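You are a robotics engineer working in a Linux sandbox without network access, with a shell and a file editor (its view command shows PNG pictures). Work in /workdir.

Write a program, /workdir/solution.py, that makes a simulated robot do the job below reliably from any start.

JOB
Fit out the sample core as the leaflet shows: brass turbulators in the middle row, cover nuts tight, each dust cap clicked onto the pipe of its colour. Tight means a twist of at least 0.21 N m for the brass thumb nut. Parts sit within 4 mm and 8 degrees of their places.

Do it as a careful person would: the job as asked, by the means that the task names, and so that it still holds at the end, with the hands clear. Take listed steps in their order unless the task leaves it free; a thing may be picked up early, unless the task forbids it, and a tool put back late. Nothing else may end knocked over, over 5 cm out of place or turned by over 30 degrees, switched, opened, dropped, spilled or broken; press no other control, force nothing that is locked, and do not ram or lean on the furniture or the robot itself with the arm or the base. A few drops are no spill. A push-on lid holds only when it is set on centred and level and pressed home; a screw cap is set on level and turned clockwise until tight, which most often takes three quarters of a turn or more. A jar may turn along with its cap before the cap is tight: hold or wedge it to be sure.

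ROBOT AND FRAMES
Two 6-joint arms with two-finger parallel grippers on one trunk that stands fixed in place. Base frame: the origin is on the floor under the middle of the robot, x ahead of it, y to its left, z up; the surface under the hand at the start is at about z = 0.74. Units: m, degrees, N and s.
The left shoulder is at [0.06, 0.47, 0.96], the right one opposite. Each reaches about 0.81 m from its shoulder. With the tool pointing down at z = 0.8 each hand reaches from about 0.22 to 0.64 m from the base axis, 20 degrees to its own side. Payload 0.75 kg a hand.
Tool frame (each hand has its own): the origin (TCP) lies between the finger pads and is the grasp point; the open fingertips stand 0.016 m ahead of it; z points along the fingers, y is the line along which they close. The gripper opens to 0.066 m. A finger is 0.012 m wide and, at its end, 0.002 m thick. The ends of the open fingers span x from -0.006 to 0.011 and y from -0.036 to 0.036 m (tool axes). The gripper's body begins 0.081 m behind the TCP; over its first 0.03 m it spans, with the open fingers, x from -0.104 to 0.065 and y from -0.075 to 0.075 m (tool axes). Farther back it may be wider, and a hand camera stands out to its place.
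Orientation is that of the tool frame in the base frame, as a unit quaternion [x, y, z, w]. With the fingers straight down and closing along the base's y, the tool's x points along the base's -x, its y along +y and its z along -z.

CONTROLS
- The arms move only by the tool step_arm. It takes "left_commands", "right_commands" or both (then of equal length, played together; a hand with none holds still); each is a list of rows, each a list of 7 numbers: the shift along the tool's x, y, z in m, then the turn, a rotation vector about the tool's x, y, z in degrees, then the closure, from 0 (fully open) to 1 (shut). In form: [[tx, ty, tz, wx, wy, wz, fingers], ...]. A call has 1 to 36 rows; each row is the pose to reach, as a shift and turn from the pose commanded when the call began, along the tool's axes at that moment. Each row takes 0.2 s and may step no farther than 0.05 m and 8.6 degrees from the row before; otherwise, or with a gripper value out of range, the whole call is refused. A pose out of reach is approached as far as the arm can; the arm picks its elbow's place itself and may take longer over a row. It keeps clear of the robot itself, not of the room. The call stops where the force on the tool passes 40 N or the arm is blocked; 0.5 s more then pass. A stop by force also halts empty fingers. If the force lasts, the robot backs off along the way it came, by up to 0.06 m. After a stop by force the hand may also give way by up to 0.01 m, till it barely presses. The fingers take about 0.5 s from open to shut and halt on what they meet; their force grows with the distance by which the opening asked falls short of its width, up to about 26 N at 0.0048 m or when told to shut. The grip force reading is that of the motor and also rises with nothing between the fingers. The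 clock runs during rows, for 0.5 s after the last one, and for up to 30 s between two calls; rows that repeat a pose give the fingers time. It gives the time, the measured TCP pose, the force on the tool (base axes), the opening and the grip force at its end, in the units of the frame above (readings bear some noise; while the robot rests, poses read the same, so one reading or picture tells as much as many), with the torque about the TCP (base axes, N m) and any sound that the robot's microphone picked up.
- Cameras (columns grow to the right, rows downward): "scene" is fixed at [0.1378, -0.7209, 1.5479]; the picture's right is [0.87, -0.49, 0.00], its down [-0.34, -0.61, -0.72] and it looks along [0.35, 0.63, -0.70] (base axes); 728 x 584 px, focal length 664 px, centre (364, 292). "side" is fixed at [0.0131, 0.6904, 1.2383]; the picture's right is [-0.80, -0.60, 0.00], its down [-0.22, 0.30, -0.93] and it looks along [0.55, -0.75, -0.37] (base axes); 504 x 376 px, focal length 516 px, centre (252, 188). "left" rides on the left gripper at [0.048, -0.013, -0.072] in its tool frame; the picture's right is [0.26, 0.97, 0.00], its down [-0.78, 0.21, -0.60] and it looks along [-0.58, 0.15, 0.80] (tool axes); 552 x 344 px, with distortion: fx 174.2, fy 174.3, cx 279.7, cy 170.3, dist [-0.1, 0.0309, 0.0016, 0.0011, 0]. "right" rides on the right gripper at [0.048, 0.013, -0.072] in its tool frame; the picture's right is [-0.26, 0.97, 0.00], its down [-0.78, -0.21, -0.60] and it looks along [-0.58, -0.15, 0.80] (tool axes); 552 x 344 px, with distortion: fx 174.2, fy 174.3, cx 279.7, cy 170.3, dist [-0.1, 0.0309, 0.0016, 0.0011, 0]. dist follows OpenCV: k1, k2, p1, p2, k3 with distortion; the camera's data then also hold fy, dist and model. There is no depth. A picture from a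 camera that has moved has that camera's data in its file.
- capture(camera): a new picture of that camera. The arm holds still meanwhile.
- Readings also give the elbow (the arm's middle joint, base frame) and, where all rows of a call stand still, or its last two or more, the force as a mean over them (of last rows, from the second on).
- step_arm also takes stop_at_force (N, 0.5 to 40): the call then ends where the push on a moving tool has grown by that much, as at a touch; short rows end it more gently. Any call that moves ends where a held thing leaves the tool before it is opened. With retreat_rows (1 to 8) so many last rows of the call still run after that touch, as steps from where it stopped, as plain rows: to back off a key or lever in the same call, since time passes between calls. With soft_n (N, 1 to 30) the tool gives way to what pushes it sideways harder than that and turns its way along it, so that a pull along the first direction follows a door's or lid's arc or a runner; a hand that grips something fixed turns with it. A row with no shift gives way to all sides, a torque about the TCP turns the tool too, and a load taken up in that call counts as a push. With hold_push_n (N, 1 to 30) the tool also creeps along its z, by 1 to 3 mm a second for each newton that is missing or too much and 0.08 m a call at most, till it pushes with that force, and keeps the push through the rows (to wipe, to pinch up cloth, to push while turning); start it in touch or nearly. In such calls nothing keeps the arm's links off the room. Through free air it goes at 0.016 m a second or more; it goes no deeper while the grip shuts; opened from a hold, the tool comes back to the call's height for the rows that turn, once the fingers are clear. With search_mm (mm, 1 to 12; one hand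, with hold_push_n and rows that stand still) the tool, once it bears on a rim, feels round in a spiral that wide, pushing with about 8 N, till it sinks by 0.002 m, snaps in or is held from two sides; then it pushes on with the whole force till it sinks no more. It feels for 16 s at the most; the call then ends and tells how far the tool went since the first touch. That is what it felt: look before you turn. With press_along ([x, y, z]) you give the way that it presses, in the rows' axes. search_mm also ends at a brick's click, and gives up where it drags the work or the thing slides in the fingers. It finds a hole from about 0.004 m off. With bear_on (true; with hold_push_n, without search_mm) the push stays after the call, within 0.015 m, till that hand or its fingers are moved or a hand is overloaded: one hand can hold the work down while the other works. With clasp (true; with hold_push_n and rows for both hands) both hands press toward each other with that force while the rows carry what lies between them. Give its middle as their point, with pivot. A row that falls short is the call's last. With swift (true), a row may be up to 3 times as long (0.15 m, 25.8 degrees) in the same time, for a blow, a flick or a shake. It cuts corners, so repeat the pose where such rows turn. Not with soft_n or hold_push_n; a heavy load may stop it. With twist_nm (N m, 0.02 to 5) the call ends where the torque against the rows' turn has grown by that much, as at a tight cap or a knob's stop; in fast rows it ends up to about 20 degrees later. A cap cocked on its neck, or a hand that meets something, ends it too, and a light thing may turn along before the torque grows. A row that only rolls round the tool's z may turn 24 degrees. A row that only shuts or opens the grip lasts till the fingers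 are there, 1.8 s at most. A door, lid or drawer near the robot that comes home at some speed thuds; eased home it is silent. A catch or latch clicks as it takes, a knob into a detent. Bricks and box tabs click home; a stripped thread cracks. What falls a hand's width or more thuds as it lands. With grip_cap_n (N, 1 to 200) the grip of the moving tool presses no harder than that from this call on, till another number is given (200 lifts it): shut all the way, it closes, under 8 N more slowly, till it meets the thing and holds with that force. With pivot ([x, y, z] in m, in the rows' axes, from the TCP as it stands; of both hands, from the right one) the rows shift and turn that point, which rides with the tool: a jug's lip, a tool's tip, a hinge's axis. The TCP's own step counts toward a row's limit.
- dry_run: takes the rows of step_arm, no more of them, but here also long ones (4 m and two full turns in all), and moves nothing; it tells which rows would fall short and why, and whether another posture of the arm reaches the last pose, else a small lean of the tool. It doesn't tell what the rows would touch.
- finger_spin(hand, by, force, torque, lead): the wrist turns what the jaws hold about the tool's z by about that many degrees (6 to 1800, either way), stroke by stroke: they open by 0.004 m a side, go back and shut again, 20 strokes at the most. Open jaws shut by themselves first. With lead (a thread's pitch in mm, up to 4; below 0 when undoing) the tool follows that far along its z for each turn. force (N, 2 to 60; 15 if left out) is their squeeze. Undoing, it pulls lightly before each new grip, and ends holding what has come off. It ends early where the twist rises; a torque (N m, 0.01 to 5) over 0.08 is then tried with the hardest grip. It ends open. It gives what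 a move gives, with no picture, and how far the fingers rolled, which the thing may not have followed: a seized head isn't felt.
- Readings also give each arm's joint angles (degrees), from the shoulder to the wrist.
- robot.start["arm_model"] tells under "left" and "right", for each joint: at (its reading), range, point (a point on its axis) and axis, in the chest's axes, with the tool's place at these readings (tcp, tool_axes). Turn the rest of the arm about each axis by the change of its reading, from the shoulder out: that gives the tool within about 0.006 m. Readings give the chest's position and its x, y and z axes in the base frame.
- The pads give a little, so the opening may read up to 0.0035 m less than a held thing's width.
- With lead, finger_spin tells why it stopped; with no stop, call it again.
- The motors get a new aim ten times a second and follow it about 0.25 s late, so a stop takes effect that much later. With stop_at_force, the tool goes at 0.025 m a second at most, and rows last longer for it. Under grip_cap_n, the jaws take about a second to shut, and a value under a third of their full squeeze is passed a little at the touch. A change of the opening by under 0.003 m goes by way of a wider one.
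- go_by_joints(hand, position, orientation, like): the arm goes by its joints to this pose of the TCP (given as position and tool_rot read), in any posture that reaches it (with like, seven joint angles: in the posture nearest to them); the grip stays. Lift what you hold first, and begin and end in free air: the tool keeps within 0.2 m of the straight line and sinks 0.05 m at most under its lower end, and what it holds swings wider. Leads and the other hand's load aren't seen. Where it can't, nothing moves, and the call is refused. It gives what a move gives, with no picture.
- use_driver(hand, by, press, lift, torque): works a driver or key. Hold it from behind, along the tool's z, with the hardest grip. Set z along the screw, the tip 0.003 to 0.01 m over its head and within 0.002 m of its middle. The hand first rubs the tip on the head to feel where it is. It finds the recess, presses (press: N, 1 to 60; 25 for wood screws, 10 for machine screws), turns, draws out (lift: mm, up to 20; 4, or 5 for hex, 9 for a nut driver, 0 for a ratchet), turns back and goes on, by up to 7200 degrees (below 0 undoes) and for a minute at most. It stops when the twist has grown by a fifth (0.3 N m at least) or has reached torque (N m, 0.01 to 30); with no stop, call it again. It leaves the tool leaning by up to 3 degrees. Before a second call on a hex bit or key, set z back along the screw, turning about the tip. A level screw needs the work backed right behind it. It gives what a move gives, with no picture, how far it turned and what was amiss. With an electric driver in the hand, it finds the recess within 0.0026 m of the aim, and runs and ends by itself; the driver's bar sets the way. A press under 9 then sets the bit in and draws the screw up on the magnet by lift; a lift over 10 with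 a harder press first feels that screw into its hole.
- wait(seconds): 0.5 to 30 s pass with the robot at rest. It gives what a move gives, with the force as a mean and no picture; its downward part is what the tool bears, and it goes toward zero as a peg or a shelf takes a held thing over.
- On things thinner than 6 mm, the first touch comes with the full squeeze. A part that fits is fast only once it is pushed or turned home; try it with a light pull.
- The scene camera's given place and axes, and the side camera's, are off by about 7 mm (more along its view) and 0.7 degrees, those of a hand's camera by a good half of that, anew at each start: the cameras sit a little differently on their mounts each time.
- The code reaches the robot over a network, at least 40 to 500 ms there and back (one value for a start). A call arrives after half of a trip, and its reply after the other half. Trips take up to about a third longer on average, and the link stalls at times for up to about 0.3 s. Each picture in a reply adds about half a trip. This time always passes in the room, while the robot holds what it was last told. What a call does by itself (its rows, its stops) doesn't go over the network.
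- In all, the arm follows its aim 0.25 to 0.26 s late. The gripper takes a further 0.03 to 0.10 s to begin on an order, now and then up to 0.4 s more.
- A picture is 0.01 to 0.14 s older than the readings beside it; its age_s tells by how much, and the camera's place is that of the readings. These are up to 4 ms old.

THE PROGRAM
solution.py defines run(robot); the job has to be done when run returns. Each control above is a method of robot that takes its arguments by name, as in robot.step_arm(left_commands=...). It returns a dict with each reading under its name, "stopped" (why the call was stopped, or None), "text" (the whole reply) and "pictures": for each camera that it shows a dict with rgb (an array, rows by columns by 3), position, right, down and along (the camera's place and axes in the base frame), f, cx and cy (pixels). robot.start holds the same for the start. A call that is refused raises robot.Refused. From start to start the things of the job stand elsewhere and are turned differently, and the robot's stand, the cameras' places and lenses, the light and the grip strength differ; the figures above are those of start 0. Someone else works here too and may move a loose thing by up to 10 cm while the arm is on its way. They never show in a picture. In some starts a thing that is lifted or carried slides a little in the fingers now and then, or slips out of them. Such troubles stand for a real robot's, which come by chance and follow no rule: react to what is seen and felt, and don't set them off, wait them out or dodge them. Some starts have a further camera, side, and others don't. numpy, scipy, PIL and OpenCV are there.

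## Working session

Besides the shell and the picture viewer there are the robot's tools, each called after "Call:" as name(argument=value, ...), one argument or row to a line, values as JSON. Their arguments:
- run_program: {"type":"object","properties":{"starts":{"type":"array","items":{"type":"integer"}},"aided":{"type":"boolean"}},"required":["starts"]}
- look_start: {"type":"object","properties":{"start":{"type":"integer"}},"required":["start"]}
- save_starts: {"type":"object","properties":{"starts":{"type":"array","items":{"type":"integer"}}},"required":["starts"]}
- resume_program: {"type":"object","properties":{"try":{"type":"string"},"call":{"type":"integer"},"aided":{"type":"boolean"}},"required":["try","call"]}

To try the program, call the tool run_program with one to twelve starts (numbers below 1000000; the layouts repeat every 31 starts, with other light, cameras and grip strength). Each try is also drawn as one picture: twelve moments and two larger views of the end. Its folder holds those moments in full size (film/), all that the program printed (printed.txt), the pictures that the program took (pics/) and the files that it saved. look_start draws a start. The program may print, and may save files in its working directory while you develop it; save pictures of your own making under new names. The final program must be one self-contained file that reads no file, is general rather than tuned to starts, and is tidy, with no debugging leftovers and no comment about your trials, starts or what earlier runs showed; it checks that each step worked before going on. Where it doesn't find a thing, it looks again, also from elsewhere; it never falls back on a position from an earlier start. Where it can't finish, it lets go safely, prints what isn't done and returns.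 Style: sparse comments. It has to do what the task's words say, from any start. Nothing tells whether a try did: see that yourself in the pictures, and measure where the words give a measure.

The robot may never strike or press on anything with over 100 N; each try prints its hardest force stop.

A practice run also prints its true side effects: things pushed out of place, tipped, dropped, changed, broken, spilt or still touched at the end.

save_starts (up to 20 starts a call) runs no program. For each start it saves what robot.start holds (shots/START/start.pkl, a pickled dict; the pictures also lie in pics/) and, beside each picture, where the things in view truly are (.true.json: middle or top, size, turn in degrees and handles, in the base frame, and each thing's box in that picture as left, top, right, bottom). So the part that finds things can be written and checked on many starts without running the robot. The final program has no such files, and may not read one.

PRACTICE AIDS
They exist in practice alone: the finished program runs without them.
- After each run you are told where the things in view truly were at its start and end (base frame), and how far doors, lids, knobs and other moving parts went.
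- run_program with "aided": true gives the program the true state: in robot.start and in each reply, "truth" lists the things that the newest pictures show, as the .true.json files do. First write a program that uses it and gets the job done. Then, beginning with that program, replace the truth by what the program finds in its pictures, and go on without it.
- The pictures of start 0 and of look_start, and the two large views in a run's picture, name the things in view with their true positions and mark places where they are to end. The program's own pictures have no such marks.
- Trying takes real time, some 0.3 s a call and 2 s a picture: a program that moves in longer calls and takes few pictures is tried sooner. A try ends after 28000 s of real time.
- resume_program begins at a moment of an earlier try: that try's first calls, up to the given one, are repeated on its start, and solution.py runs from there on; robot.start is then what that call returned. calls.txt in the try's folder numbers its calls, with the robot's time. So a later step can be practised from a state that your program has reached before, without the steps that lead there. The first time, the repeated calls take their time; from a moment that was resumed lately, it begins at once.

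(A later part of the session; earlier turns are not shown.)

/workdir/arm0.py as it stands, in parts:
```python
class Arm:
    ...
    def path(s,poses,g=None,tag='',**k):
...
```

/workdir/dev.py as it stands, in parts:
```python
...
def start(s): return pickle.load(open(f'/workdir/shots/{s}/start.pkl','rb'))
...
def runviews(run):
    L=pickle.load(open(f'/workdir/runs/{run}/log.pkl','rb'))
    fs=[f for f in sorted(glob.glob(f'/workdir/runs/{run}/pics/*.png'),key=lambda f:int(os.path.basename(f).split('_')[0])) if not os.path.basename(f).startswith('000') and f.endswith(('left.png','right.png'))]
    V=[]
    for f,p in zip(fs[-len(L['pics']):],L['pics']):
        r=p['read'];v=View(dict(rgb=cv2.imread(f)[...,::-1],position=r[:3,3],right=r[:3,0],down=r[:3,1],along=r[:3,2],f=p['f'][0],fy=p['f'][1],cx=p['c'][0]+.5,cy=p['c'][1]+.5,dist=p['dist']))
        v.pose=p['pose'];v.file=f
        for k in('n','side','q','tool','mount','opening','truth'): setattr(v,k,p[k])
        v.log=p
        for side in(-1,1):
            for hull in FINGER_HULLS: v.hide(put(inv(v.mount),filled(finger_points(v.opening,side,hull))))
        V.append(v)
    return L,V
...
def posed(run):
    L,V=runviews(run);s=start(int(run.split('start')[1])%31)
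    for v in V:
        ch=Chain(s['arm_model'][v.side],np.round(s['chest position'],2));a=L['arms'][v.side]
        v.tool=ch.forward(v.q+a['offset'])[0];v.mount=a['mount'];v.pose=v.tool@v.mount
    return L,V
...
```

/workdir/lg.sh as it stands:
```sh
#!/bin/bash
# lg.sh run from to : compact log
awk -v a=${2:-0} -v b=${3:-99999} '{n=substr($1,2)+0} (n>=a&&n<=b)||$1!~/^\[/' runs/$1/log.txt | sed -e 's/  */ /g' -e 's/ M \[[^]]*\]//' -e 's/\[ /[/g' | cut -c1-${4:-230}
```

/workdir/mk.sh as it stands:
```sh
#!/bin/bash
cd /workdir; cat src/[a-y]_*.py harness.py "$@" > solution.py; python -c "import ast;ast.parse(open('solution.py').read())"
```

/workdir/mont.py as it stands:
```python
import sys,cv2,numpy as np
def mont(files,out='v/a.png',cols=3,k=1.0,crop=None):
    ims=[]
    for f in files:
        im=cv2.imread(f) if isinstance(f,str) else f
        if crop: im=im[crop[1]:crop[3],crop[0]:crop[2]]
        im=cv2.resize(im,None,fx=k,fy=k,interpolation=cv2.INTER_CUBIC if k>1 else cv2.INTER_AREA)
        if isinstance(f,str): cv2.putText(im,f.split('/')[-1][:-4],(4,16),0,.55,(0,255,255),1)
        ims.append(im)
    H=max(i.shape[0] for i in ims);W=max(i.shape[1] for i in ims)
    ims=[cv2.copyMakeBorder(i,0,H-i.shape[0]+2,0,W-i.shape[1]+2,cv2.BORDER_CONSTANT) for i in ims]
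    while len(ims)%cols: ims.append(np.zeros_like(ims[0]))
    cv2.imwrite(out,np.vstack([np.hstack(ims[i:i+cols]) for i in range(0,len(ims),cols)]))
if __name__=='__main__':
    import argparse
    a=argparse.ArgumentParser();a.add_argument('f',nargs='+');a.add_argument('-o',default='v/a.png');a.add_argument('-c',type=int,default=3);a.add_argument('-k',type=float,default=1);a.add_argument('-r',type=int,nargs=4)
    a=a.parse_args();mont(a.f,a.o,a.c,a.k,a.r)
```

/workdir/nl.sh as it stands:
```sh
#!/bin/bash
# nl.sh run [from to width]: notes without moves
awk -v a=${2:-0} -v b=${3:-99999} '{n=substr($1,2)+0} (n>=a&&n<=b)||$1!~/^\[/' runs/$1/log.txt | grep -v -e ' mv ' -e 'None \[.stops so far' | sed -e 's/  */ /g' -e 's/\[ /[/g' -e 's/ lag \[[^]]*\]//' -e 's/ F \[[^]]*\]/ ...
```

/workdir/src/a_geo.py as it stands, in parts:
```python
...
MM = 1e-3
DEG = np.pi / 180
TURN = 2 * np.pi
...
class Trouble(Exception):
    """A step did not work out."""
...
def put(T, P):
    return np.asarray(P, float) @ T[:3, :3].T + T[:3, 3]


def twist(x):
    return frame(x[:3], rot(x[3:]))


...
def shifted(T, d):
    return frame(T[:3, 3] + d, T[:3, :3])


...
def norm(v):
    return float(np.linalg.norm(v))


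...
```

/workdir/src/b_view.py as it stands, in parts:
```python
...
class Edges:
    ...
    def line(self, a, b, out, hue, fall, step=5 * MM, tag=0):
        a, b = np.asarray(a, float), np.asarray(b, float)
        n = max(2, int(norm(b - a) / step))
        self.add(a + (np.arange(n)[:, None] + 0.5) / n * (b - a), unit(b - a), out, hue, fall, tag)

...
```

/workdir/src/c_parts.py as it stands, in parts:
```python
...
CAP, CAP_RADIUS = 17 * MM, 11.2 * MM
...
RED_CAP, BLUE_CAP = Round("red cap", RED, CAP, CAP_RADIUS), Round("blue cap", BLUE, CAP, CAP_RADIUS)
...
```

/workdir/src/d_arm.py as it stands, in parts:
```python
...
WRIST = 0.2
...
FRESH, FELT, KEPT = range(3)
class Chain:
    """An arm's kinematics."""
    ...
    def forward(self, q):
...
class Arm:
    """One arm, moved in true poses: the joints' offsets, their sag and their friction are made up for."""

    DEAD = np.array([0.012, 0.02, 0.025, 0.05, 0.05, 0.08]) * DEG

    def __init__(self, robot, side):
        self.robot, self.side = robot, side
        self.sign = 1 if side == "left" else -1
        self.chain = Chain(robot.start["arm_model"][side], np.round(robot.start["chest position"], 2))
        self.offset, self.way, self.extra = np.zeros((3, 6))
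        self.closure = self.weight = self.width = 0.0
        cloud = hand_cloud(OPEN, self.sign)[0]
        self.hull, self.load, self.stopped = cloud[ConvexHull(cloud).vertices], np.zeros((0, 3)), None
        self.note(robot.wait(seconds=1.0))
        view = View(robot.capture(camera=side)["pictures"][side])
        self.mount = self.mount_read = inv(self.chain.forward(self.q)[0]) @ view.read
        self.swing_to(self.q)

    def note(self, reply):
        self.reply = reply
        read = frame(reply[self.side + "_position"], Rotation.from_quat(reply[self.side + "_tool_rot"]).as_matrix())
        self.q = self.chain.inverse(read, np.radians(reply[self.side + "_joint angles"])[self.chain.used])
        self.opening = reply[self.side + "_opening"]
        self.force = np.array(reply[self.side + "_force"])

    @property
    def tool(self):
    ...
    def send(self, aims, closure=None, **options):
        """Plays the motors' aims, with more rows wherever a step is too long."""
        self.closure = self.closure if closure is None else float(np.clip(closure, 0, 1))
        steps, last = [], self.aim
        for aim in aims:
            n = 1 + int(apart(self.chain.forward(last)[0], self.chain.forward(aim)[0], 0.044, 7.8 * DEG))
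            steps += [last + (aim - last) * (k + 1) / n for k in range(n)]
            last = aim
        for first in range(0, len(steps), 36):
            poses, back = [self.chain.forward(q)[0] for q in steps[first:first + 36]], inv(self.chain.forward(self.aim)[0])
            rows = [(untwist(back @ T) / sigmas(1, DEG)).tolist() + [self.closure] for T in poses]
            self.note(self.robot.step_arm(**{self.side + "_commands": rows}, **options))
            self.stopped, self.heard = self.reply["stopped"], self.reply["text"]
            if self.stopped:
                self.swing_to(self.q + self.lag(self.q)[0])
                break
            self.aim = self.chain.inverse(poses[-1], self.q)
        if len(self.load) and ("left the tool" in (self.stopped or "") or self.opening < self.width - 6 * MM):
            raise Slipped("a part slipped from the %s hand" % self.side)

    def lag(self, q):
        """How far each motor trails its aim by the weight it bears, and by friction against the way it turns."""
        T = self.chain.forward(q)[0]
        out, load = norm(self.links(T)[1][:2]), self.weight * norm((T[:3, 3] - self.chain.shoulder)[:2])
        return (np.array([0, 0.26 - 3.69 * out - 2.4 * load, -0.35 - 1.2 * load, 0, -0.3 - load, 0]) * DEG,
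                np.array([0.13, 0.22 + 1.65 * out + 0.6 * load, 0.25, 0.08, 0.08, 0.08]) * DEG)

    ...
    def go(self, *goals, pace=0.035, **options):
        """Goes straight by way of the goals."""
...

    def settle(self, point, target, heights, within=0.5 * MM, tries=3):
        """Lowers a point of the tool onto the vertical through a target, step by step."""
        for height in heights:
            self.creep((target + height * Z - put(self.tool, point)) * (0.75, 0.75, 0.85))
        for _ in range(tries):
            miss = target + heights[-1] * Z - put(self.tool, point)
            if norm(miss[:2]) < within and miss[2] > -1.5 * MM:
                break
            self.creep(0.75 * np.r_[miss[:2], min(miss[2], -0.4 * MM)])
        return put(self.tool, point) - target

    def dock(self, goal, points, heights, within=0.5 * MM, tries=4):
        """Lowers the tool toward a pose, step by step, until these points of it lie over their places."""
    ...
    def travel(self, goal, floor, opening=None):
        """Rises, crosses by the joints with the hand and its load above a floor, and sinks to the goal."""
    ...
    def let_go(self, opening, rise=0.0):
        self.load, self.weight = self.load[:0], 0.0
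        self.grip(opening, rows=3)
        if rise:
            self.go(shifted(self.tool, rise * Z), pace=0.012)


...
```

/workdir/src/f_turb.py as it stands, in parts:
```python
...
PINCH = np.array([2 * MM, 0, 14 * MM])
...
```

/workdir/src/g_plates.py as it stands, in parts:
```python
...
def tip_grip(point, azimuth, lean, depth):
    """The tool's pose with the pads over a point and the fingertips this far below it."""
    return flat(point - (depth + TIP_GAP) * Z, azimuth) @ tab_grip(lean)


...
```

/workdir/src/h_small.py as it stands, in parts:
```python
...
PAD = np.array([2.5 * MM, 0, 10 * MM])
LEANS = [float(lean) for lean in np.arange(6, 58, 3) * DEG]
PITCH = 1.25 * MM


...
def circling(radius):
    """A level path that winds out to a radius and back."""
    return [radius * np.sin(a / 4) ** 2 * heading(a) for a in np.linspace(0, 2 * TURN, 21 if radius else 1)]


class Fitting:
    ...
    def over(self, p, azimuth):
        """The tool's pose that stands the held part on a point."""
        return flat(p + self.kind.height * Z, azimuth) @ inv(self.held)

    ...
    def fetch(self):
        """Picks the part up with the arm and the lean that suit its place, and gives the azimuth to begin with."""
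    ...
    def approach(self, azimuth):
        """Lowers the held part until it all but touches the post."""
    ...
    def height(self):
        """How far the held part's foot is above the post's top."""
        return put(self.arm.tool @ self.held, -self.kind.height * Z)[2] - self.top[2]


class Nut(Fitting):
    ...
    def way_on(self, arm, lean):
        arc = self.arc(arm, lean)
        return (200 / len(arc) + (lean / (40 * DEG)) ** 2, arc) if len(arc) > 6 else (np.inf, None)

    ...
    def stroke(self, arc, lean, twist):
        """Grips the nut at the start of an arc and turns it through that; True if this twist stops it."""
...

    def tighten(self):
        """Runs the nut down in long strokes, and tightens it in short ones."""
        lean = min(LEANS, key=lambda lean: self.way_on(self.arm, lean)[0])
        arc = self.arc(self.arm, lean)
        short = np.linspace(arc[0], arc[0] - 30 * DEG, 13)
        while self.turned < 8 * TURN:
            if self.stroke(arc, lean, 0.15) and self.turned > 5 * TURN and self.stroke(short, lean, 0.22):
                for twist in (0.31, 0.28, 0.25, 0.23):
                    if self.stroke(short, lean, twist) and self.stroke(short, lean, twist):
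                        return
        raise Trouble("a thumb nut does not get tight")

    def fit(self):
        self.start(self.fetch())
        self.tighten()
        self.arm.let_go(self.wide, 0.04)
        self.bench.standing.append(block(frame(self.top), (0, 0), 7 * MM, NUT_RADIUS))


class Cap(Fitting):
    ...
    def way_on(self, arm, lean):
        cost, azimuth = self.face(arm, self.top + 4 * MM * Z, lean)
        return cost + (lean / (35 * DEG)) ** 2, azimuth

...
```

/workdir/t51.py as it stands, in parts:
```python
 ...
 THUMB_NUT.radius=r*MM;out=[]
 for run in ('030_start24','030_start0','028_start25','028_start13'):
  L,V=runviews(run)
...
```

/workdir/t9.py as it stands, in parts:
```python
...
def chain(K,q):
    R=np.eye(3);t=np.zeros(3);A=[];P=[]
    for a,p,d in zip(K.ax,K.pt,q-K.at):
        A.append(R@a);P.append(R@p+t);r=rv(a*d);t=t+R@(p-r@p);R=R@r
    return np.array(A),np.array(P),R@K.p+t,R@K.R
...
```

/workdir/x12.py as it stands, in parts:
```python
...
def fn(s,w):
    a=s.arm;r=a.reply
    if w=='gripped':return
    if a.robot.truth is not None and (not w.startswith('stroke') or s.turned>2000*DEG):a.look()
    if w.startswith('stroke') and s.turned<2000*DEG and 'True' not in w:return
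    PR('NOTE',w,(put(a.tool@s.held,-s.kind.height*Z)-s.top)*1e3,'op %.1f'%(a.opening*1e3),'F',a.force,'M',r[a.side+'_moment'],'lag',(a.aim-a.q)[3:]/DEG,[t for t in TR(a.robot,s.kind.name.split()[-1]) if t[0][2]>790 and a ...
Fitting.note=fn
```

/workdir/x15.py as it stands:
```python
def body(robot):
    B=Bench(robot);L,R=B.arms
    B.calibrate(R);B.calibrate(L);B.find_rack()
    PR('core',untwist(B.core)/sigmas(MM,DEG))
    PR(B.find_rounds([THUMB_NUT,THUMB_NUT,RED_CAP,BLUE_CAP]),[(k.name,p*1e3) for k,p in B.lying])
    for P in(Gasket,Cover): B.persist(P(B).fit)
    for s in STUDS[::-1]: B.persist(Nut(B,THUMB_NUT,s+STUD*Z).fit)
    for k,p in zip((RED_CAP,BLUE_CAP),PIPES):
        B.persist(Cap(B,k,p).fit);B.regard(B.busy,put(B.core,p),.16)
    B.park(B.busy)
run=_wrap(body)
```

```bash
cd /workdir; for r in 031_start24 031_start6; do echo $r; ./nl.sh $r 118 9999 165 | grep -v -e 'torque grew' -e INHAND -e 'False 0.15'; done
```

```text
031_start24
[123] PICK thumb nut right [431.58 -211.9 754.99] lean 6 az 30
[134] HOVER [532.37 -201.14 848.03] az 96 [-0.9 0.03 0.07 -0.06 -0.35 0. ] [(41, 1.0), (41, 1.0)]
[134] APPEARS [1.02 -0.14 0.24 0.32 -0.47 -0.26] 177 0.79
[139] NOTE docked [0.55 -0.06 3.09] op 26.7 M [-0.04, 0.16, 0.02] [([536, -205, 859], 0.0, 1)]
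[142] NOTE first [-0.04 0.21 -1.5 ] op 26.7 M [0.21, -0.21, 0.05] [([535, -205, 854], -133.0, 0)]
[144] NOTE pull 0.7 [-0.71 -0.05 -1.12] op 26.7 M [0.12, -0.14, -0.05] [([535, -205, 855], -133.0, 0)]
[212] NOTE stroke 2129 20 True 0.15 [0.33 1.52 -6.32] op 26.5 M [-0.03, 0.04, 0.02] [([535, -205, 847], -3.0, 0)]
[218] NOTE stroke 2139 10 True 0.22 [0.15 1.48 -5.48] op 26.6 M [0.01, -0.05, 0.01] [([535, -205, 847], -14.0, 0)]
[224] NOTE stroke 2144 5 True 0.31 [-0.18 1.82 -5.16] op 26.2 M [0.02, -0.12, -0.05] [([535, -205, 847], -15.0, 0)]
[230] NOTE stroke 2152 7 True 0.31 [-0.01 1.92 -5.28] op 26.5 M [-0.06, -0.01, -0.07] [([535, -205, 847], -16.0, 0)]
[233] PICK thumb nut right [533.49 -273.83 754.99] lean 36 az 53
[243] HOVER [531.99 -31.14 848.03] az 97 [0.21 0.16 0.04 -0. -0.22 0. ] [(27, 0.64), (29, 0.67)]
[243] APPEARS [0.2 -0.17 0.15 0.01 0.07 0.01] 66 0.86
[251] NOTE docked [-1.01 0.17 -1.26] op 26.4 M [-0.02, -0.39, -0.12] [([535, -35, 855], -65.0, 0)]
[254] NOTE first [-0.41 0.57 -1.37] op 26.4 M [0.02, -0.04, 0.09] [([535, -35, 855], -173.0, 0)]
[256] NOTE pull 0.6 [-1.26 0.34 -1.19] op 26.4 M [-0.02, -0.08, 0.07] [([535, -35, 855], -174.0, 0)]
[336] NOTE stroke 2100 48 True 0.15 [1.42 2.37 -7.22] op 26.3 M [0.14, -0.14, -0.02] [([535, -35, 847], -84.0, 0)]
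[342] NOTE stroke 2102 2 True 0.22 [-0.46 0.92 -6.61] op 26.8 M [0.12, 0.11, 0.03] [([535, -35, 847], -84.0, 0)]
[348] NOTE stroke 2120 18 True 0.31 [0.12 2.33 -6.52] op 26.2 M [0.11, -0.11, -0.12] [([535, -35, 847], -85.0, 0)]
[354] NOTE stroke 2139 19 True 0.31 [0.36 2.09 -6.1 ] op 26.4 M [0.09, 0.44, 0.36] [([535, -35, 847], -85.0, 0)]
[357] PICK red cap right [333.74 -207.21 756.99] lean 9 az 44
[368] HOVER [330. 40. 739.99] az 62 [0.02 -0.03 -0.07 -0.02 0.27 0. ] [(30, 1.0), (30, 1.0)]
[374] PICK red cap left [330. 40. 756.99] lean 33 az -88
[387] HOVER [531.88 18.86 815.03] az -44 [-0.22 -0.04 0.31 0.02 0.3 -0. ] [(34, 1.0), (34, 1.0)]
[387] APPEARS [0.41 -0.03 0.44 -0.1 0.34 -0.08] 112 0.71
[395] NOTE docked [0.73 0.03 1.05] op 21.6 M [0.14, 0.13, 0.03] [([536, 15, 825], -89.0, 1)]
[397] NOTE press 3 [1.1 -0.68 -0.95] op 21.6 M [0.18, 0.19, -0.04] [([537, 14, 824], -89.0, 2)]
[399] NOTE press 8 [0.6 -1.07 -1.47] op 21.6 M [0.19, 0.23, 0.03] [([536, 14, 823], -89.0, 1)]
[401] NOTE press 13 [1.71 -2.41 -3.21] op 21.7 M [0.15, 0.3, 0.01] [([537, 14, 822], -89.0, 6)]
[403] NOTE press 18 [0.25 -0.9 -12.11] op 21.7 M [-0.13, -0.15, -0.02] [([535, 15, 813], -89.0, 7)]
[405] NOTE press 24 [0.84 -1.26 -13.3 ] op 21.7 M [0.25, 0.3, -0.01] [([536, 15, 812], -89.0, 7)]
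[407] NOTE press 32 [1.16 -1.49 -14.69] op 21.7 M [0.25, 0.22, 0.03] [([535, 15, 811], -89.0, 8)]
[408] >> step_arm None ['heard: snap']
[409] NOTE press 42 [2.95 -3.36 -17.1 ] op 21.9 M [0.35, 0.34, -0.07] [([535, 14, 810], -89.0, 5)]
[414] PICK blue cap right [380.5 -25.78 757. ] lean 12 az 54
[425] HOVER [532.48 -251.14 815.03] az 50 [0.36 -0.06 0.18 -0.04 -0.01 0. ] [(31, 1.0), (31, 1.0)]
[425] APPEARS [1.35 -0.02 -0.2 0.22 0.1 -0.01] 135 0.90
[433] NOTE docked [0.16 0.12 0.02] op 22.0 M [0.04, -0.1, -0.03] []
[435] NOTE press 3 [-0.31 0.08 -1.33] op 22.0 M [-0.05, 0.2, 0.02] []
[437] NOTE press 8 [-0.59 0.37 -5.5 ] op 22.0 M [-0.04, 0.17, 0.0] []
[439] NOTE press 13 [-0.56 -0.27 -11.52] op 22.0 M [0.01, 0.12, 0.0] []
[441] NOTE press 18 [-0.15 0.22 -12.02] op 22.0 M [-0.11, 0.18, 0.03] []
[442] >> step_arm None ['heard: snap']
[443] NOTE press 24 [-0.19 0.08 -13.07] op 22.0 M [-0.15, 0.4, 0.05] []
[445] NOTE press 32 [0.51 0.5 -13.99] op 22.0 M [-0.2, 0.48, 0.07] []
[447] NOTE press 42 [3.05 3.47 -18.61] op 21.8 M [-0.15, 0.55, 0.07] []
031_start6
[134] PICK thumb nut right [386.85 -48.94 754.99] lean 6 az 52
[145] HOVER [533.58 -157.59 848.05] az 99 [-0.1 0.08 0.11 0.01 -1.05 0. ] [(43, 0.98), (42, 0.98)]
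[145] APPEARS [0.65 0.88 0.49 0.32 -0.11 -0.07] 182 0.81
[153] NOTE docked [-0.41 -0.87 -1.03] op 26.6 M [0.11, -0.12, -0.04] [([535, -155, 855], -58.0, 0)]
[156] NOTE first [0.16 -1.03 -2.08] op 26.3 M [0.2, -0.19, 0.05] [([535, -155, 854], 165.0, 0)]
[158] NOTE pull 4.2 [-0.68 -1.24 1.82] op 26.3 M [-0.06, 0.13, -0.02] [([535, -155, 854], 164.0, 0)]
[160] NOTE pull 4.6 [-0.84 -1.36 2.24] op 26.3 M [0.1, -0.26, -0.02] [([535, -155, 854], 164.0, 0)]
[228] NOTE stroke 2117 10 True 0.15 [-0.36 -1.27 -4.83] op 26.7 M [0.05, 0.0, 0.02] [([535, -155, 847], -67.0, 0)]
[234] NOTE stroke 2123 6 True 0.22 [-0.28 -0.05 -5.21] op 26.6 M [-0.13, 0.29, 0.04] [([535, -155, 847], -70.0, 0)]
[240] NOTE stroke 2134 11 True 0.31 [-0.25 0.41 -6.18] op 26.4 M [-0.07, 0.24, 0.02] [([535, -155, 847], -73.0, 0)]
[245] NOTE stroke 2163 29 False 0.31 [0.35 2.18 -6.11] op 26.7 M [-0.04, 0.22, 0.12] [([535, -155, 847], -74.0, 0)]
[251] NOTE stroke 2175 12 True 0.28 [-0.18 0.98 -5.7 ] op 26.8 M [0.12, -0.2, 0.0] [([535, -155, 847], -74.0, 0)]
[257] NOTE stroke 2188 12 True 0.28 [0.06 1.14 -5.69] op 26.5 M [-0.18, 0.3, 0.07] [([535, -155, 847], -74.0, 0)]
[260] PICK thumb nut left [260.29 -179.91 754.98] lean 48 az -98
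[273] HOVER [534.87 12.41 848.05] az 10 [-1.28 -0.23 -1.23 -0.06 -0.45 0. ] [(36, 0.82), (37, 0.84)]
[273] APPEARS [-0.06 1.03 1. 0.05 -0.08 -0.19] 76 0.71
[281] NOTE docked [-1.45 -0.96 -0.34] op 26.4 M [-0.02, -0.11, -0.12] [([535, 15, 855], 27.0, 0)]
[284] NOTE first [0.33 -1.33 -0.6 ] op 26.4 M [-0.06, -0.13, 0.15] [([535, 15, 855], -82.0, 0)]
[286] NOTE pull -0.2 [-0.08 -1.22 -0.72] op 26.4 M [-0.12, 0.06, -0.09] [([535, 15, 855], -82.0, 0)]
[344] NOTE stroke 1517 7 True 0.15 [-3.18 -0.51 -4.92] op 27.0 M [0.2, 0.14, 0.15] [([535, 15, 849], 148.0, 0)]
[349] NOTE stroke 1522 5 True 0.15 [-1.47 -0.23 -5.67] op 26.4 M [0.34, 0.07, 0.14] [([535, 15, 849], 142.0, 0)]
[376] NOTE stroke 2084 22 True 0.15 [-1.84 0.19 -6.37] op 26.6 M [0.27, -0.1, 0.38] [([535, 15, 847], 8.0, 0)]
[382] NOTE stroke 2104 21 True 0.22 [-1.4 0.18 -7.25] op 26.6 M [0.26, -0.11, 0.33] [([535, 15, 847], 8.0, 0)]
[387] NOTE stroke 2134 30 False 0.31 [-0.84 0.09 -7.19] op 26.9 M [0.13, -0.02, 0.3] [([535, 15, 847], 7.0, 0)]
[393] NOTE stroke 2158 24 True 0.28 [-1.25 0.04 -7.58] op 26.7 M [0.22, -0.15, 0.16] [([535, 15, 847], 7.0, 0)]
[399] NOTE stroke 2181 23 True 0.28 [-0.57 0.23 -7.29] op 26.6 M [0.32, -0.15, 0.32] [([535, 15, 847], 6.0, 0)]
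[402] PICK red cap left [335.65 -162.33 756.99] lean 39 az -66
[412] HOVER [535.26 62.41 815.05] az -56 [0.02 -0.19 -0.07 -0.07 0.95 -0. ] [(37, 1.0), (34, 0.89)]
[412] APPEARS [1.24 0.81 0.72 0.03 -0.04 0.18] 101 0.82
[419] NOTE docked [0.37 -0.53 1.23] op 21.8 M [0.08, 0.15, -0.07] [([536, 65, 825], 46.0, 1)]
[421] NOTE press 3 [0.05 -1.14 -1.58] op 21.8 M [0.11, 0.23, -0.08] [([536, 65, 823], 47.0, 1)]
[423] NOTE press 8 [-0.74 -1.03 -9.11] op 21.8 M [0.05, 0.15, -0.12] [([535, 65, 815], 46.0, 0)]
[425] NOTE press 13 [-0.03 -1.08 -12.12] op 21.8 M [0.1, 0.2, -0.11] [([535, 65, 812], 47.0, 0)]
[427] NOTE press 18 [0.4 -1.55 -12.34] op 21.8 M [0.16, 0.19, -0.1] [([535, 65, 812], 47.0, 1)]
[428] >> step_arm None ['heard: snap']
[429] NOTE press 24 [1.2 -2.74 -14.34] op 21.8 M [0.16, 0.28, -0.15] [([535, 65, 811], 48.0, 2)]
[431] NOTE press 32 [2.93 -4.85 -17.2 ] op 21.8 M [0.01, 0.09, 0.04] [([535, 65, 811], 49.0, 2)]
[433] NOTE press 42 [4.79 -7.73 -20.91] op 21.3 M [-0.01, -0.03, 0.12] [([535, 65, 811], 49.0, 2)]
[438] PICK blue cap right [415.01 75.92 757. ] lean 30 az 57
[450] HOVER [533.19 -207.59 815.05] az 39 [-0.12 0.02 0.4 0.02 0.61 0. ] [(35, 1.0), (34, 0.97)]
[450] APPEARS [0.47 1.2 0.23 0.14 -0.05 0.07] 110 0.68
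[458] NOTE docked [-0.07 -1.77 1.23] op 21.8 M [0.07, -0.13, -0.05] []
[460] NOTE press 3 [-0.49 -0.54 -2.8 ] op 21.8 M [-0.1, 0.18, 0.06] []
[462] NOTE press 8 [-0.65 -0.4 -10. ] op 21.8 M [-0.02, 0.13, 0.09] []
[464] NOTE press 13 [-0.05 -0.34 -12.46] op 21.8 M [-0.09, 0.2, 0.05] []
[466] NOTE press 18 [0.34 -0.21 -12.91] op 21.8 M [-0.15, 0.28, 0.07] []
[467] >> step_arm None ['heard: snap']
[468] NOTE press 24 [1.23 0.28 -15.55] op 22.1 M [-0.17, 0.24, 0.03] []
[470] NOTE press 32 [3.65 2.28 -19.61] op 21.6 M [-0.12, 0.28, 0.0] []
[472] NOTE press 42 [5.96 3.8 -24.28] op 21.5 M [-0.04, 0.26, 0.02] []
[473] >> step_arm None ['heard: pop']
```

View /workdir/runs/031_start24/film.png

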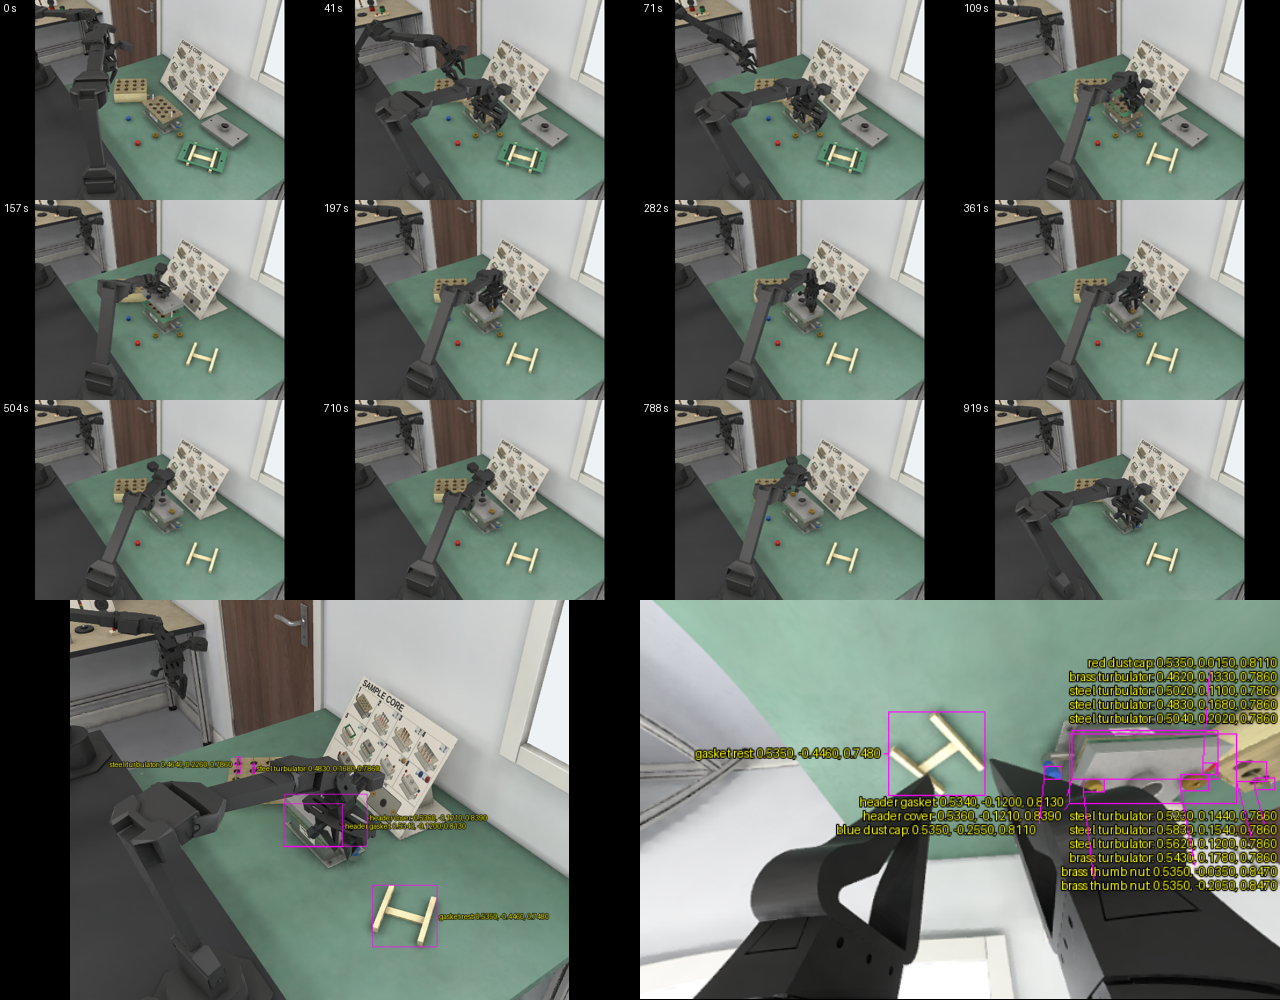

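```bash
cd /workdir && cat > t52.py <<'E'
from dev import *
rows=[]
for run in ('031_start24','031_start6','030_start24','030_start0'):
    L=pickle.load(open(f'runs/{run}/log.pkl','rb'));s=start(int(run.split('start')[1])%31)
    ch={k:Chain(s['arm_model'][k],np.round(s['chest position'],2)) for k in('left','right')}
    for m in L['moves']:
        if m['n']<130: continue
        c=ch[m['side']];T,ax,pt=c.forward(m['q']);J=np.vstack([np.cross(ax,T[:3,3]-pt).T,ax.T]);tau=J.T@np.r_[m['F'],m['M']]
        w=put(T,-WRIST*Z)-c.shoulder
        rows.append(np.r_[(m['aim']-m['q'])/DEG,tau,norm(w[:2]),T[2,2],np.sin(np.arccos(np.clip(-T[2,2],-1,1)))])
R=np.array(rows)
for j in range(6):
    A=np.column_stack([R[:,6+j],np.ones(len(R)),R[:,12],R[:,14]]);x=np.linalg.lstsq(A,R[:,j],rcond=None)[0]
    for _ in range(5):
        r=R[:,j]-A@x;w=1/(1+(r/(2*np.median(abs(r))))**2);x=np.linalg.lstsq(A*w[:,None],R[:,j]*w,rcond=None)[0]
    print(j,np.round(x,3),'res %.3f'%np.median(abs(r)),'tau range',np.percentile(R[:,6+j],[0,2,98,100]))
E
python t52.py; ./lg.sh 031_start24 432 446 170 | grep ' mv '; ./lg.sh 031_start6 418 430 170 | grep ' mv '
```

```text
0 [-0.1  -0.03  0.09 -0.07] res 0.086 tau range [-2.78 -2.11  1.97  2.91]
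1 [-0.04  0.24 -1.32  0.12] res 0.232 tau range [-10.43  -5.41   3.42  12.49]
2 [-0.13  0.14 -0.7  -0.26] res 0.255 tau range [-5.33 -2.73  3.75  8.6 ]
3 [-0.41  0.09 -0.09 -0.12] res 0.146 tau range [-0.57 -0.35  0.31  1.08]
4 [ 0.04 -0.16 -0.14  0.23] res 0.239 tau range [-2.87 -1.46  3.22  4.17]
5 [-2.03  0.19 -0.32 -0.02] res 0.191 tau range [-0.47 -0.09  0.07  0.17]
[432] mv r 2 [534. -251.18 839.87] q [22. 34. 84. 7. 51. -34.] lag [0.34 -2.61 0.08 -0.4 -0.18 0.32] F [8.1 1.8 -2.6] op 22.0 33.6 t 895.7 
[434] mv r 4 [533.6 -251.2 838.46] q [23. 34. 84. 6. 51. -34.] lag [0.3 -0.25 0. -0.32 -0.33 0.2 ] F [0.8 -0.8 2.6] op 22.0 32.8 t 897.2 
[436] mv r 5 [533.2 -250.91 834.04] q [23. 34. 84. 6. 50. -34.] lag [0.2 -0.08 -0.2 -0.17 -0.17 0.02] F [1.3 -0.2 1.7] op 22.0 33.0 t 898.9 
[438] mv r 5 [532.99 -251.34 828.23] q [23. 35. 84. 6. 49. -34.] lag [-0.16 -0.2 -0.11 0.32 -0.33 -0.29] F [-3. -0.5 4.1] op 22.0 32.5 t 900.5 
[440] mv r 5 [533.5 -250.93 828.03] q [23. 35. 84. 6. 49. -34.] lag [-0.08 0.27 0.04 0.17 -0.74 -0.08] F [-3.3 -1.9 8.2] op 22.0 32.9 t 902.2 
[442] mv r 6 [533.5 -251.03 826.73] q [23. 35. 85. 7. 49. -35.] lag [-0.02 0.74 0.19 0.08 -1.38 -0.03] F [-8.4 -3.9 18.3] op 22.0 32.6 t 904.1 
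[444] mv r 9 [533.9 -250.74 825.91] q [23. 35. 85. 6. 48. -35.] lag [-0.07 1.58 0.17 0.25 -1.83 -0.23] F [-13.8 -6.2 24.8] op 22.0 33.0 t 906.6 
[446] mv r 12 [535.91 -248.06 821.06] q [23. 35. 85. 7. 46. -35.] lag [0.01 2.31 -0.25 0.11 -0.86 -0.36] F [-12.6 -5.5 24.5] op 21.8 32.9 t 909.7 
[418] mv l 2 [534.36 66.32 842.58] q [35. 41. 80. 33. 25. -42.] lag [0.16 -0.35 -0.13 0.58 -0.46 -0.56] F [1.8 -1.1 1.6] op 21.8 28.2 t 941.5 
[420] mv l 4 [534.38 66. 839.96] q [35. 41. 81. 34. 24. -44.] lag [0.16 -0.11 -0.31 -0.65 -0.27 0.76] F [-0.1 -0.1 5.5] op 21.8 28.3 t 943.2 
[422] mv l 5 [533.31 65.8 832.09] q [35. 41. 81. 36. 24. -45.] lag [-0.13 -0.35 -0.43 -0.43 -0.19 0.7 ] F [-1.6 0.3 2.1] op 21.8 27.9 t 945.0 
[424] mv l 4 [533.99 65.87 829.01] q [35. 42. 81. 36. 23. -45.] lag [0.11 -0.21 -0.28 0.26 -0.35 -0.17] F [-1. 1.1 3.9] op 21.8 27.7 t 946.7 
[426] mv l 4 [534.45 65.64 828.71] q [35. 42. 81. 37. 23. -45.] lag [0.12 0.3 -0.39 0.3 -0.37 0.04] F [-7.3 5.8 8.9] op 21.8 27.9 t 948.3 
[428] mv l 6 [535.23 64.72 826.75] q [35. 42. 81. 39. 22. -48.] lag [0.18 0.66 -0.54 -0.86 -0.15 0.71] F [-8.3 9. 14.2] op 21.8 27.6 t 950.3 
[430] mv l 8 [536.53 62.47 824.04] q [36. 43. 81. 40. 21. -49.] lag [0.06 0.95 -0.64 -0.54 -0.28 0.31] F [-14.2 12. 13.4] op 21.8 28.4 t 952.8 
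```

```bash
cd /workdir && cat > t52.py <<'E'
from dev import *
rows=[]
for run in sorted(os.listdir('runs'))[-16:]:
    if not os.path.exists(f'runs/{run}/log.pkl'): continue
    L=pickle.load(open(f'runs/{run}/log.pkl','rb'));s=start(int(run.split('start')[1])%31)
    ch={k:Chain(s['arm_model'][k],np.round(s['chest position'],2)) for k in('left','right')};last=None
    for m in L['moves']:
        c=ch[m['side']];T,ax,pt=c.forward(m['q']);J=np.vstack([np.cross(ax,T[:3,3]-pt).T,ax.T]);tau=J.T@np.r_[m['F'],m['M']]
        cur=(m['side'],m['q'],np.r_[(m['aim']-m['q'])/DEG,tau])
        if last and last[0]==cur[0] and np.abs(last[1]-cur[1]).max()<2*DEG: rows.append(cur[2]-last[2])
        last=cur
R=np.array(rows);print(len(R))
for j in range(6):
    l,t=R[:,j],R[:,6+j];k=np.abs(l)>np.percentile(np.abs(l),85);k2=np.abs(t)>np.percentile(np.abs(t),95)
    print(j,'by lag',np.percentile(l[k]/t[k],[25,50,75]),'by tau',np.percentile(l[k2]/t[k2],[25,50,75]),'corr %.2f'%np.corrcoef(l,t)[0,1])
E
python t52.py
```

```text
1366
0 by lag [-0.72 -0.38  0.39] by tau [-0.11 -0.02  0.03] corr -0.43
1 by lag [-1.77 -0.56 -0.11] by tau [-0.3  -0.09  0.01] corr -0.45
2 by lag [-0.73 -0.28 -0.12] by tau [-0.14 -0.06 -0.01] corr -0.32
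3 by lag [-8.46 -2.29  3.55] by tau [-0.58 -0.34 -0.05] corr -0.26
4 by lag [-1.52 -0.58  0.44] by tau [-0.14 -0.05  0.02] corr -0.23
5 by lag [-24.08  -8.57  -3.49] by tau [-5.21 -3.58 -0.59] corr -0.43
```

```bash
cd /workdir && python - <<'E'
def sub(f,a,b):
    s=open(f).read(); assert s.count(a)>=1,(f,a); open(f,'w').write(s.replace(a,b,1))
s=open('src/h_small.py').read()
a=s.index('    def tighten(self):');b=s.index('    def fit(self):\n        self.start(self.fetch())')
s=s[:a]+'''    def tighten(self):
        """Runs the nut down in long strokes, tightens it in short ones, and makes sure of the twist."""
        lean = min(LEANS, key=lambda lean: self.way_on(self.arm, lean)[0])
        arc = self.arc(self.arm, lean)
        shorts = [np.linspace(arc[0], arc[0] - 34 * DEG, 10) - ahead for ahead in np.array([0, 10, 20]) * DEG]
        while self.turned < 6.05 * TURN:
            if self.stroke(arc, lean, 0.15) and self.turned > 5.6 * TURN:
                break
        for _ in range(4):
            for short in 2 * shorts:
                self.stroke(short, lean, 0.5)
            if any(self.stroke(short, lean, TIGHT + 0.02) for short in shorts):
                return
        raise Trouble("a thumb nut does not get tight")

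'''+s[b:]
s=s.replace('PITCH = 1.25 * MM\n','PITCH, TIGHT = 1.25 * MM, 0.21\n').replace('if len(arc) > 6 else','if len(arc) > 9 else')
a=s.index('    def fit(self):\n        azimuth = self.fetch()')
s=s[:a]+'''    def slip_on(self, azimuth):
        """Lowers the cap over the pipe, circling lightly while it rests on the rim."""
        for radius in np.array([0, 2, 3, 4, 5]) * MM:
            self.arm.go(*[self.over(self.top + d - 7 * MM * Z, azimuth) for d in circling(radius)], pace=0.003, lag=KEPT)
            self.note('slip')
            if self.height() < -3 * MM:
                self.arm.go(self.over(self.top - 14 * MM * Z, azimuth), pace=0.003, lag=KEPT)
                self.note('on')
                if self.height() < -8 * MM:
                    return True
        return False

    def press(self, forces):
        """Presses down ever harder until the cap snaps on, or the hand slides."""
        arm, start = self.arm, self.arm.tool
        arm.heard = ""
        for force in forces:
            arm.push(-force * Z, PAD)
            self.note('press %d' % force)
            if "snap" in arm.heard or norm((arm.tool - start)[:3, 3]) > 7 * MM:
                break
        arm.push(0 * Z, PAD)
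        self.note('eased')

    def clicked(self):
        return self.arm.heard.rfind("snap") > self.arm.heard.rfind("pop")

    def thumb(self, azimuth, lean):
        """Presses on the cap's top with the shut fingertips."""
        arm = self.arm
        goal = tip_grip(self.top + (CAP - 12 * MM) * Z, azimuth, lean, 0.0)
        arm.travel(shifted(goal, 0.02 * Z), self.top[2] + 0.02, 0.0)
        arm.dock(goal, [PINCH], np.array([12, 6, 2, -2]) * MM, 2 * MM, 0)
        self.press((10, 16, 22, 28, 34))
        arm.go(shifted(arm.tool, 0.04 * Z), pace=0.012)

    def fit(self):
        azimuth = self.fetch()
        arm = self.arm
        for _ in range(3):
            self.approach(azimuth)
            if self.slip_on(azimuth):
                break
        else:
            raise Trouble("the %s does not go over its pipe" % self.kind.name)
        self.press((8, 12, 16, 20, 24) if self.kind is RED_CAP else (3,))
        arm.let_go(self.wide - 0.004, 0.04)
        for _ in range(3):
            if self.clicked():
                return
            self.thumb(azimuth, np.arccos(-self.held[2, 2]))
        raise Trouble("the %s does not click" % self.kind.name)
'''
open('src/h_small.py','w').write(s)
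sub('src/d_arm.py','''            self.stopped, self.heard = self.reply["stopped"], self.reply["text"]
''','''            self.stopped = self.reply["stopped"]
''')
sub('src/d_arm.py','''        self.force = np.array(reply[self.side + "_force"])
''','''        self.force = np.array(reply[self.side + "_force"])
        self.heard += "".join(line for line in reply["text"].splitlines() if line.startswith("heard"))
''')
sub('src/d_arm.py','''        self.closure = self.weight = self.width = 0.0
''','''        self.closure = self.weight = self.width = 0.0
        self.heard = ""
''')
sub('src/d_arm.py','''0.05, 0.05, 0.08]) * DEG
''','''0.05, 0.05, 0.08]) * DEG
    GIVE = np.array([0.22, 0.19, 0.15, 0.7, 0.7, 4.0]) * DEG
''')
sub('src/d_arm.py','''    def settle(self''','''    def push(self, force, point):
        """Aims the soft joints past where they are, so that a point of the tool presses with a force."""
        T, axes, points = self.chain.forward(self.q + self.offset)
        torque = np.cross(axes, put(T, point) - points) @ force
        sag, band = self.lag(self.q)
        self.way = np.clip(torque * self.GIVE / band, -1, 1)
        aim = self.q + sag + self.way * band + torque * self.GIVE
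        self.send([(self.aim + aim) / 2, aim, aim])

    def settle(self''')
sub('x12.py',"'F',a.force,'M'","'Fo',np.round(a.force),'M'")
E
sed -i "s/-e 's\/ lag \\\\\[\[^\]\]\*\\\\\]\/\/'/-e 's\/ lag \\\\[[^]]*\\\\]\/\/' -e 's\/ M \\\\[[^]]*, \/ Mz [\/'/" nl.sh; cat nl.sh; ./mk.sh x12.py x15.py
```

```text
#!/bin/bash
# nl.sh run [from to width]: notes without moves
awk -v a=${2:-0} -v b=${3:-99999} '{n=substr($1,2)+0} (n>=a&&n<=b)||$1!~/^\[/' runs/$1/log.txt | grep -v -e ' mv ' -e 'None \[.stops so far' | sed -e 's/  */ /g' -e 's/\[ /[/g' -e 's/ lag \[[^]]*\]//' -e 's/ M \[[^]]*, / Mz [/' -e 's/ F \[[^]]*\]//' -e 's/\(>> [a-z_]* .\{70\}\).*/\1/' | cut -c1-${4:-200}
```

Call:
run_program(
  starts=[25,4],
  aided=true,
)

```text
start 25: the program ran to its end; ended at 444 s after 251 calls; force stops 0; side effects: hx nut1 is still touched; picture: runs/032_start25/film.png
truly, at the start (base frame, m): steel turbulator middle [0.464, 0.305, 0.786], turned -93.0 degrees; steel turbulator middle [0.472, 0.226, 0.786], turned -84.0 degrees; steel turbulator middle [0.509, 0.31, 0.786], turned -75.0 degrees; steel turbulator middle [0.513, 0.27, 0.786], turned -93.0 degrees; steel turbulator middle [0.559, 0.275, 0.786], turned -84.0 degrees; steel turbulator middle [0.563, 0.235, 0.786], turned -75.0 degrees; steel turbulator middle [0.601, 0.319, 0.786], turned -93.0 degrees; steel turbulator middle [0.605, 0.279, 0.786], turned -84.0 degrees; brass turbulator middle [0.468, 0.265, 0.786], turned -75.0 degrees; brass turbulator middle [0.517, 0.23, 0.786], turned -93.0 degrees; brass turbulator middle [0.555, 0.315, 0.786], turned -84.0 degrees; header gasket middle [0.557, -0.317, 0.757], turned -102.0 degrees; header cover middle [0.734, -0.293, 0.765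], turned -93.0 degrees; brass thumb nut middle [0.291, -0.086, 0.747], turned -125.0 degrees; brass thumb nut middle [0.478, -0.156, 0.747], turned -121.0 degrees; red dust cap middle [0.398, 0.036, 0.748], turned 58.0 degrees
truly, at the end (base frame, m): steel turbulator middle [0.464, 0.305, 0.786], turned -93.0 degrees; steel turbulator middle [0.472, 0.226, 0.786], turned -84.0 degrees; steel turbulator middle [0.509, 0.31, 0.786], turned -75.0 degrees; steel turbulator middle [0.513, 0.27, 0.786], turned -93.0 degrees; steel turbulator middle [0.559, 0.275, 0.786], turned -84.0 degrees; steel turbulator middle [0.563, 0.235, 0.786], turned -75.0 degrees; steel turbulator middle [0.601, 0.319, 0.786], turned -93.0 degrees; steel turbulator middle [0.605, 0.279, 0.786], turned -84.0 degrees; brass turbulator middle [0.468, 0.265, 0.786], turned -75.0 degrees; brass turbulator middle [0.517, 0.23, 0.786], turned -93.0 degrees; brass turbulator middle [0.555, 0.315, 0.786], turned -84.0 degrees; header gasket middle [0.535, -0.019, 0.813], turned -90.0 degrees; header cover middle [0.535, -0.019, 0.839], turned -90.0 degrees; brass thumb nut middle [0.535, -0.105, 0.853], turned 80.0 degrees; brass thumb nut middle [0.547, -0.108, 0.884], turned 167.0 degrees; red dust cap middle [0.398, 0.036, 0.748], turned 58.0 degrees
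Trying again: a part slipped from the right hand
<run_path>.Trouble: a thumb nut does not take the thread

start 4: the program ran to its end; ended at 1347 s after 629 calls; force stops 0; side effects: none; picture: runs/032_start4/film.png
truly, at the start (base frame, m): steel turbulator middle [0.46, 0.24, 0.786], turned -81.0 degrees; steel turbulator middle [0.485, 0.163, 0.786], turned -72.0 degrees; steel turbulator middle [0.504, 0.254, 0.786], turned -63.0 degrees; steel turbulator middle [0.516, 0.215, 0.786], turned -81.0 degrees; steel turbulator middle [0.56, 0.229, 0.786], turned -72.0 degrees; steel turbulator middle [0.572, 0.191, 0.786], turned -63.0 degrees; steel turbulator middle [0.592, 0.282, 0.786], turned -81.0 degrees; steel turbulator middle [0.604, 0.243, 0.786], turned -72.0 degrees; brass turbulator middle [0.472, 0.202, 0.786], turned -63.0 degrees; brass turbulator middle [0.528, 0.177, 0.786], turned -81.0 degrees; brass turbulator middle [0.548, 0.268, 0.786], turned -72.0 degrees; header gasket middle [0.58, -0.245, 0.757], turned -90.0 degrees; header cover middle [0.73, -0.251, 0.765], turned 88.0 degrees; brass thumb nut middle [0.517, 0.02, 0.747], turned -64.0 degrees; brass thumb nut middle [0.346, -0.127, 0.747], turned -67.0 degrees; red dust cap middle [0.516, -0.051, 0.748], turned -87.0 degrees
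truly, at the end (base frame, m): steel turbulator middle [0.46, 0.24, 0.786], turned -81.0 degrees; steel turbulator middle [0.485, 0.163, 0.786], turned -72.0 degrees; steel turbulator middle [0.504, 0.254, 0.786], turned -63.0 degrees; steel turbulator middle [0.516, 0.215, 0.786], turned -81.0 degrees; steel turbulator middle [0.56, 0.229, 0.786], turned -72.0 degrees; steel turbulator middle [0.572, 0.191, 0.786], turned -63.0 degrees; steel turbulator middle [0.592, 0.282, 0.786], turned -81.0 degrees; steel turbulator middle [0.604, 0.243, 0.786], turned -72.0 degrees; brass turbulator middle [0.472, 0.202, 0.786], turned -63.0 degrees; brass turbulator middle [0.528, 0.177, 0.786], turned -81.0 degrees; brass turbulator middle [0.548, 0.268, 0.786], turned -72.0 degrees; header gasket middle [0.635, 0.03, 0.813], turned -90.0 degrees; header cover middle [0.636, 0.031, 0.839], turned 90.0 degrees; brass thumb nut middle [0.635, 0.115, 0.847], turned -57.0 degrees; brass thumb nut middle [0.635, -0.055, 0.847], turned -64.0 degrees; red dust cap middle [0.635, 0.165, 0.811], turned -107.0 degrees
```

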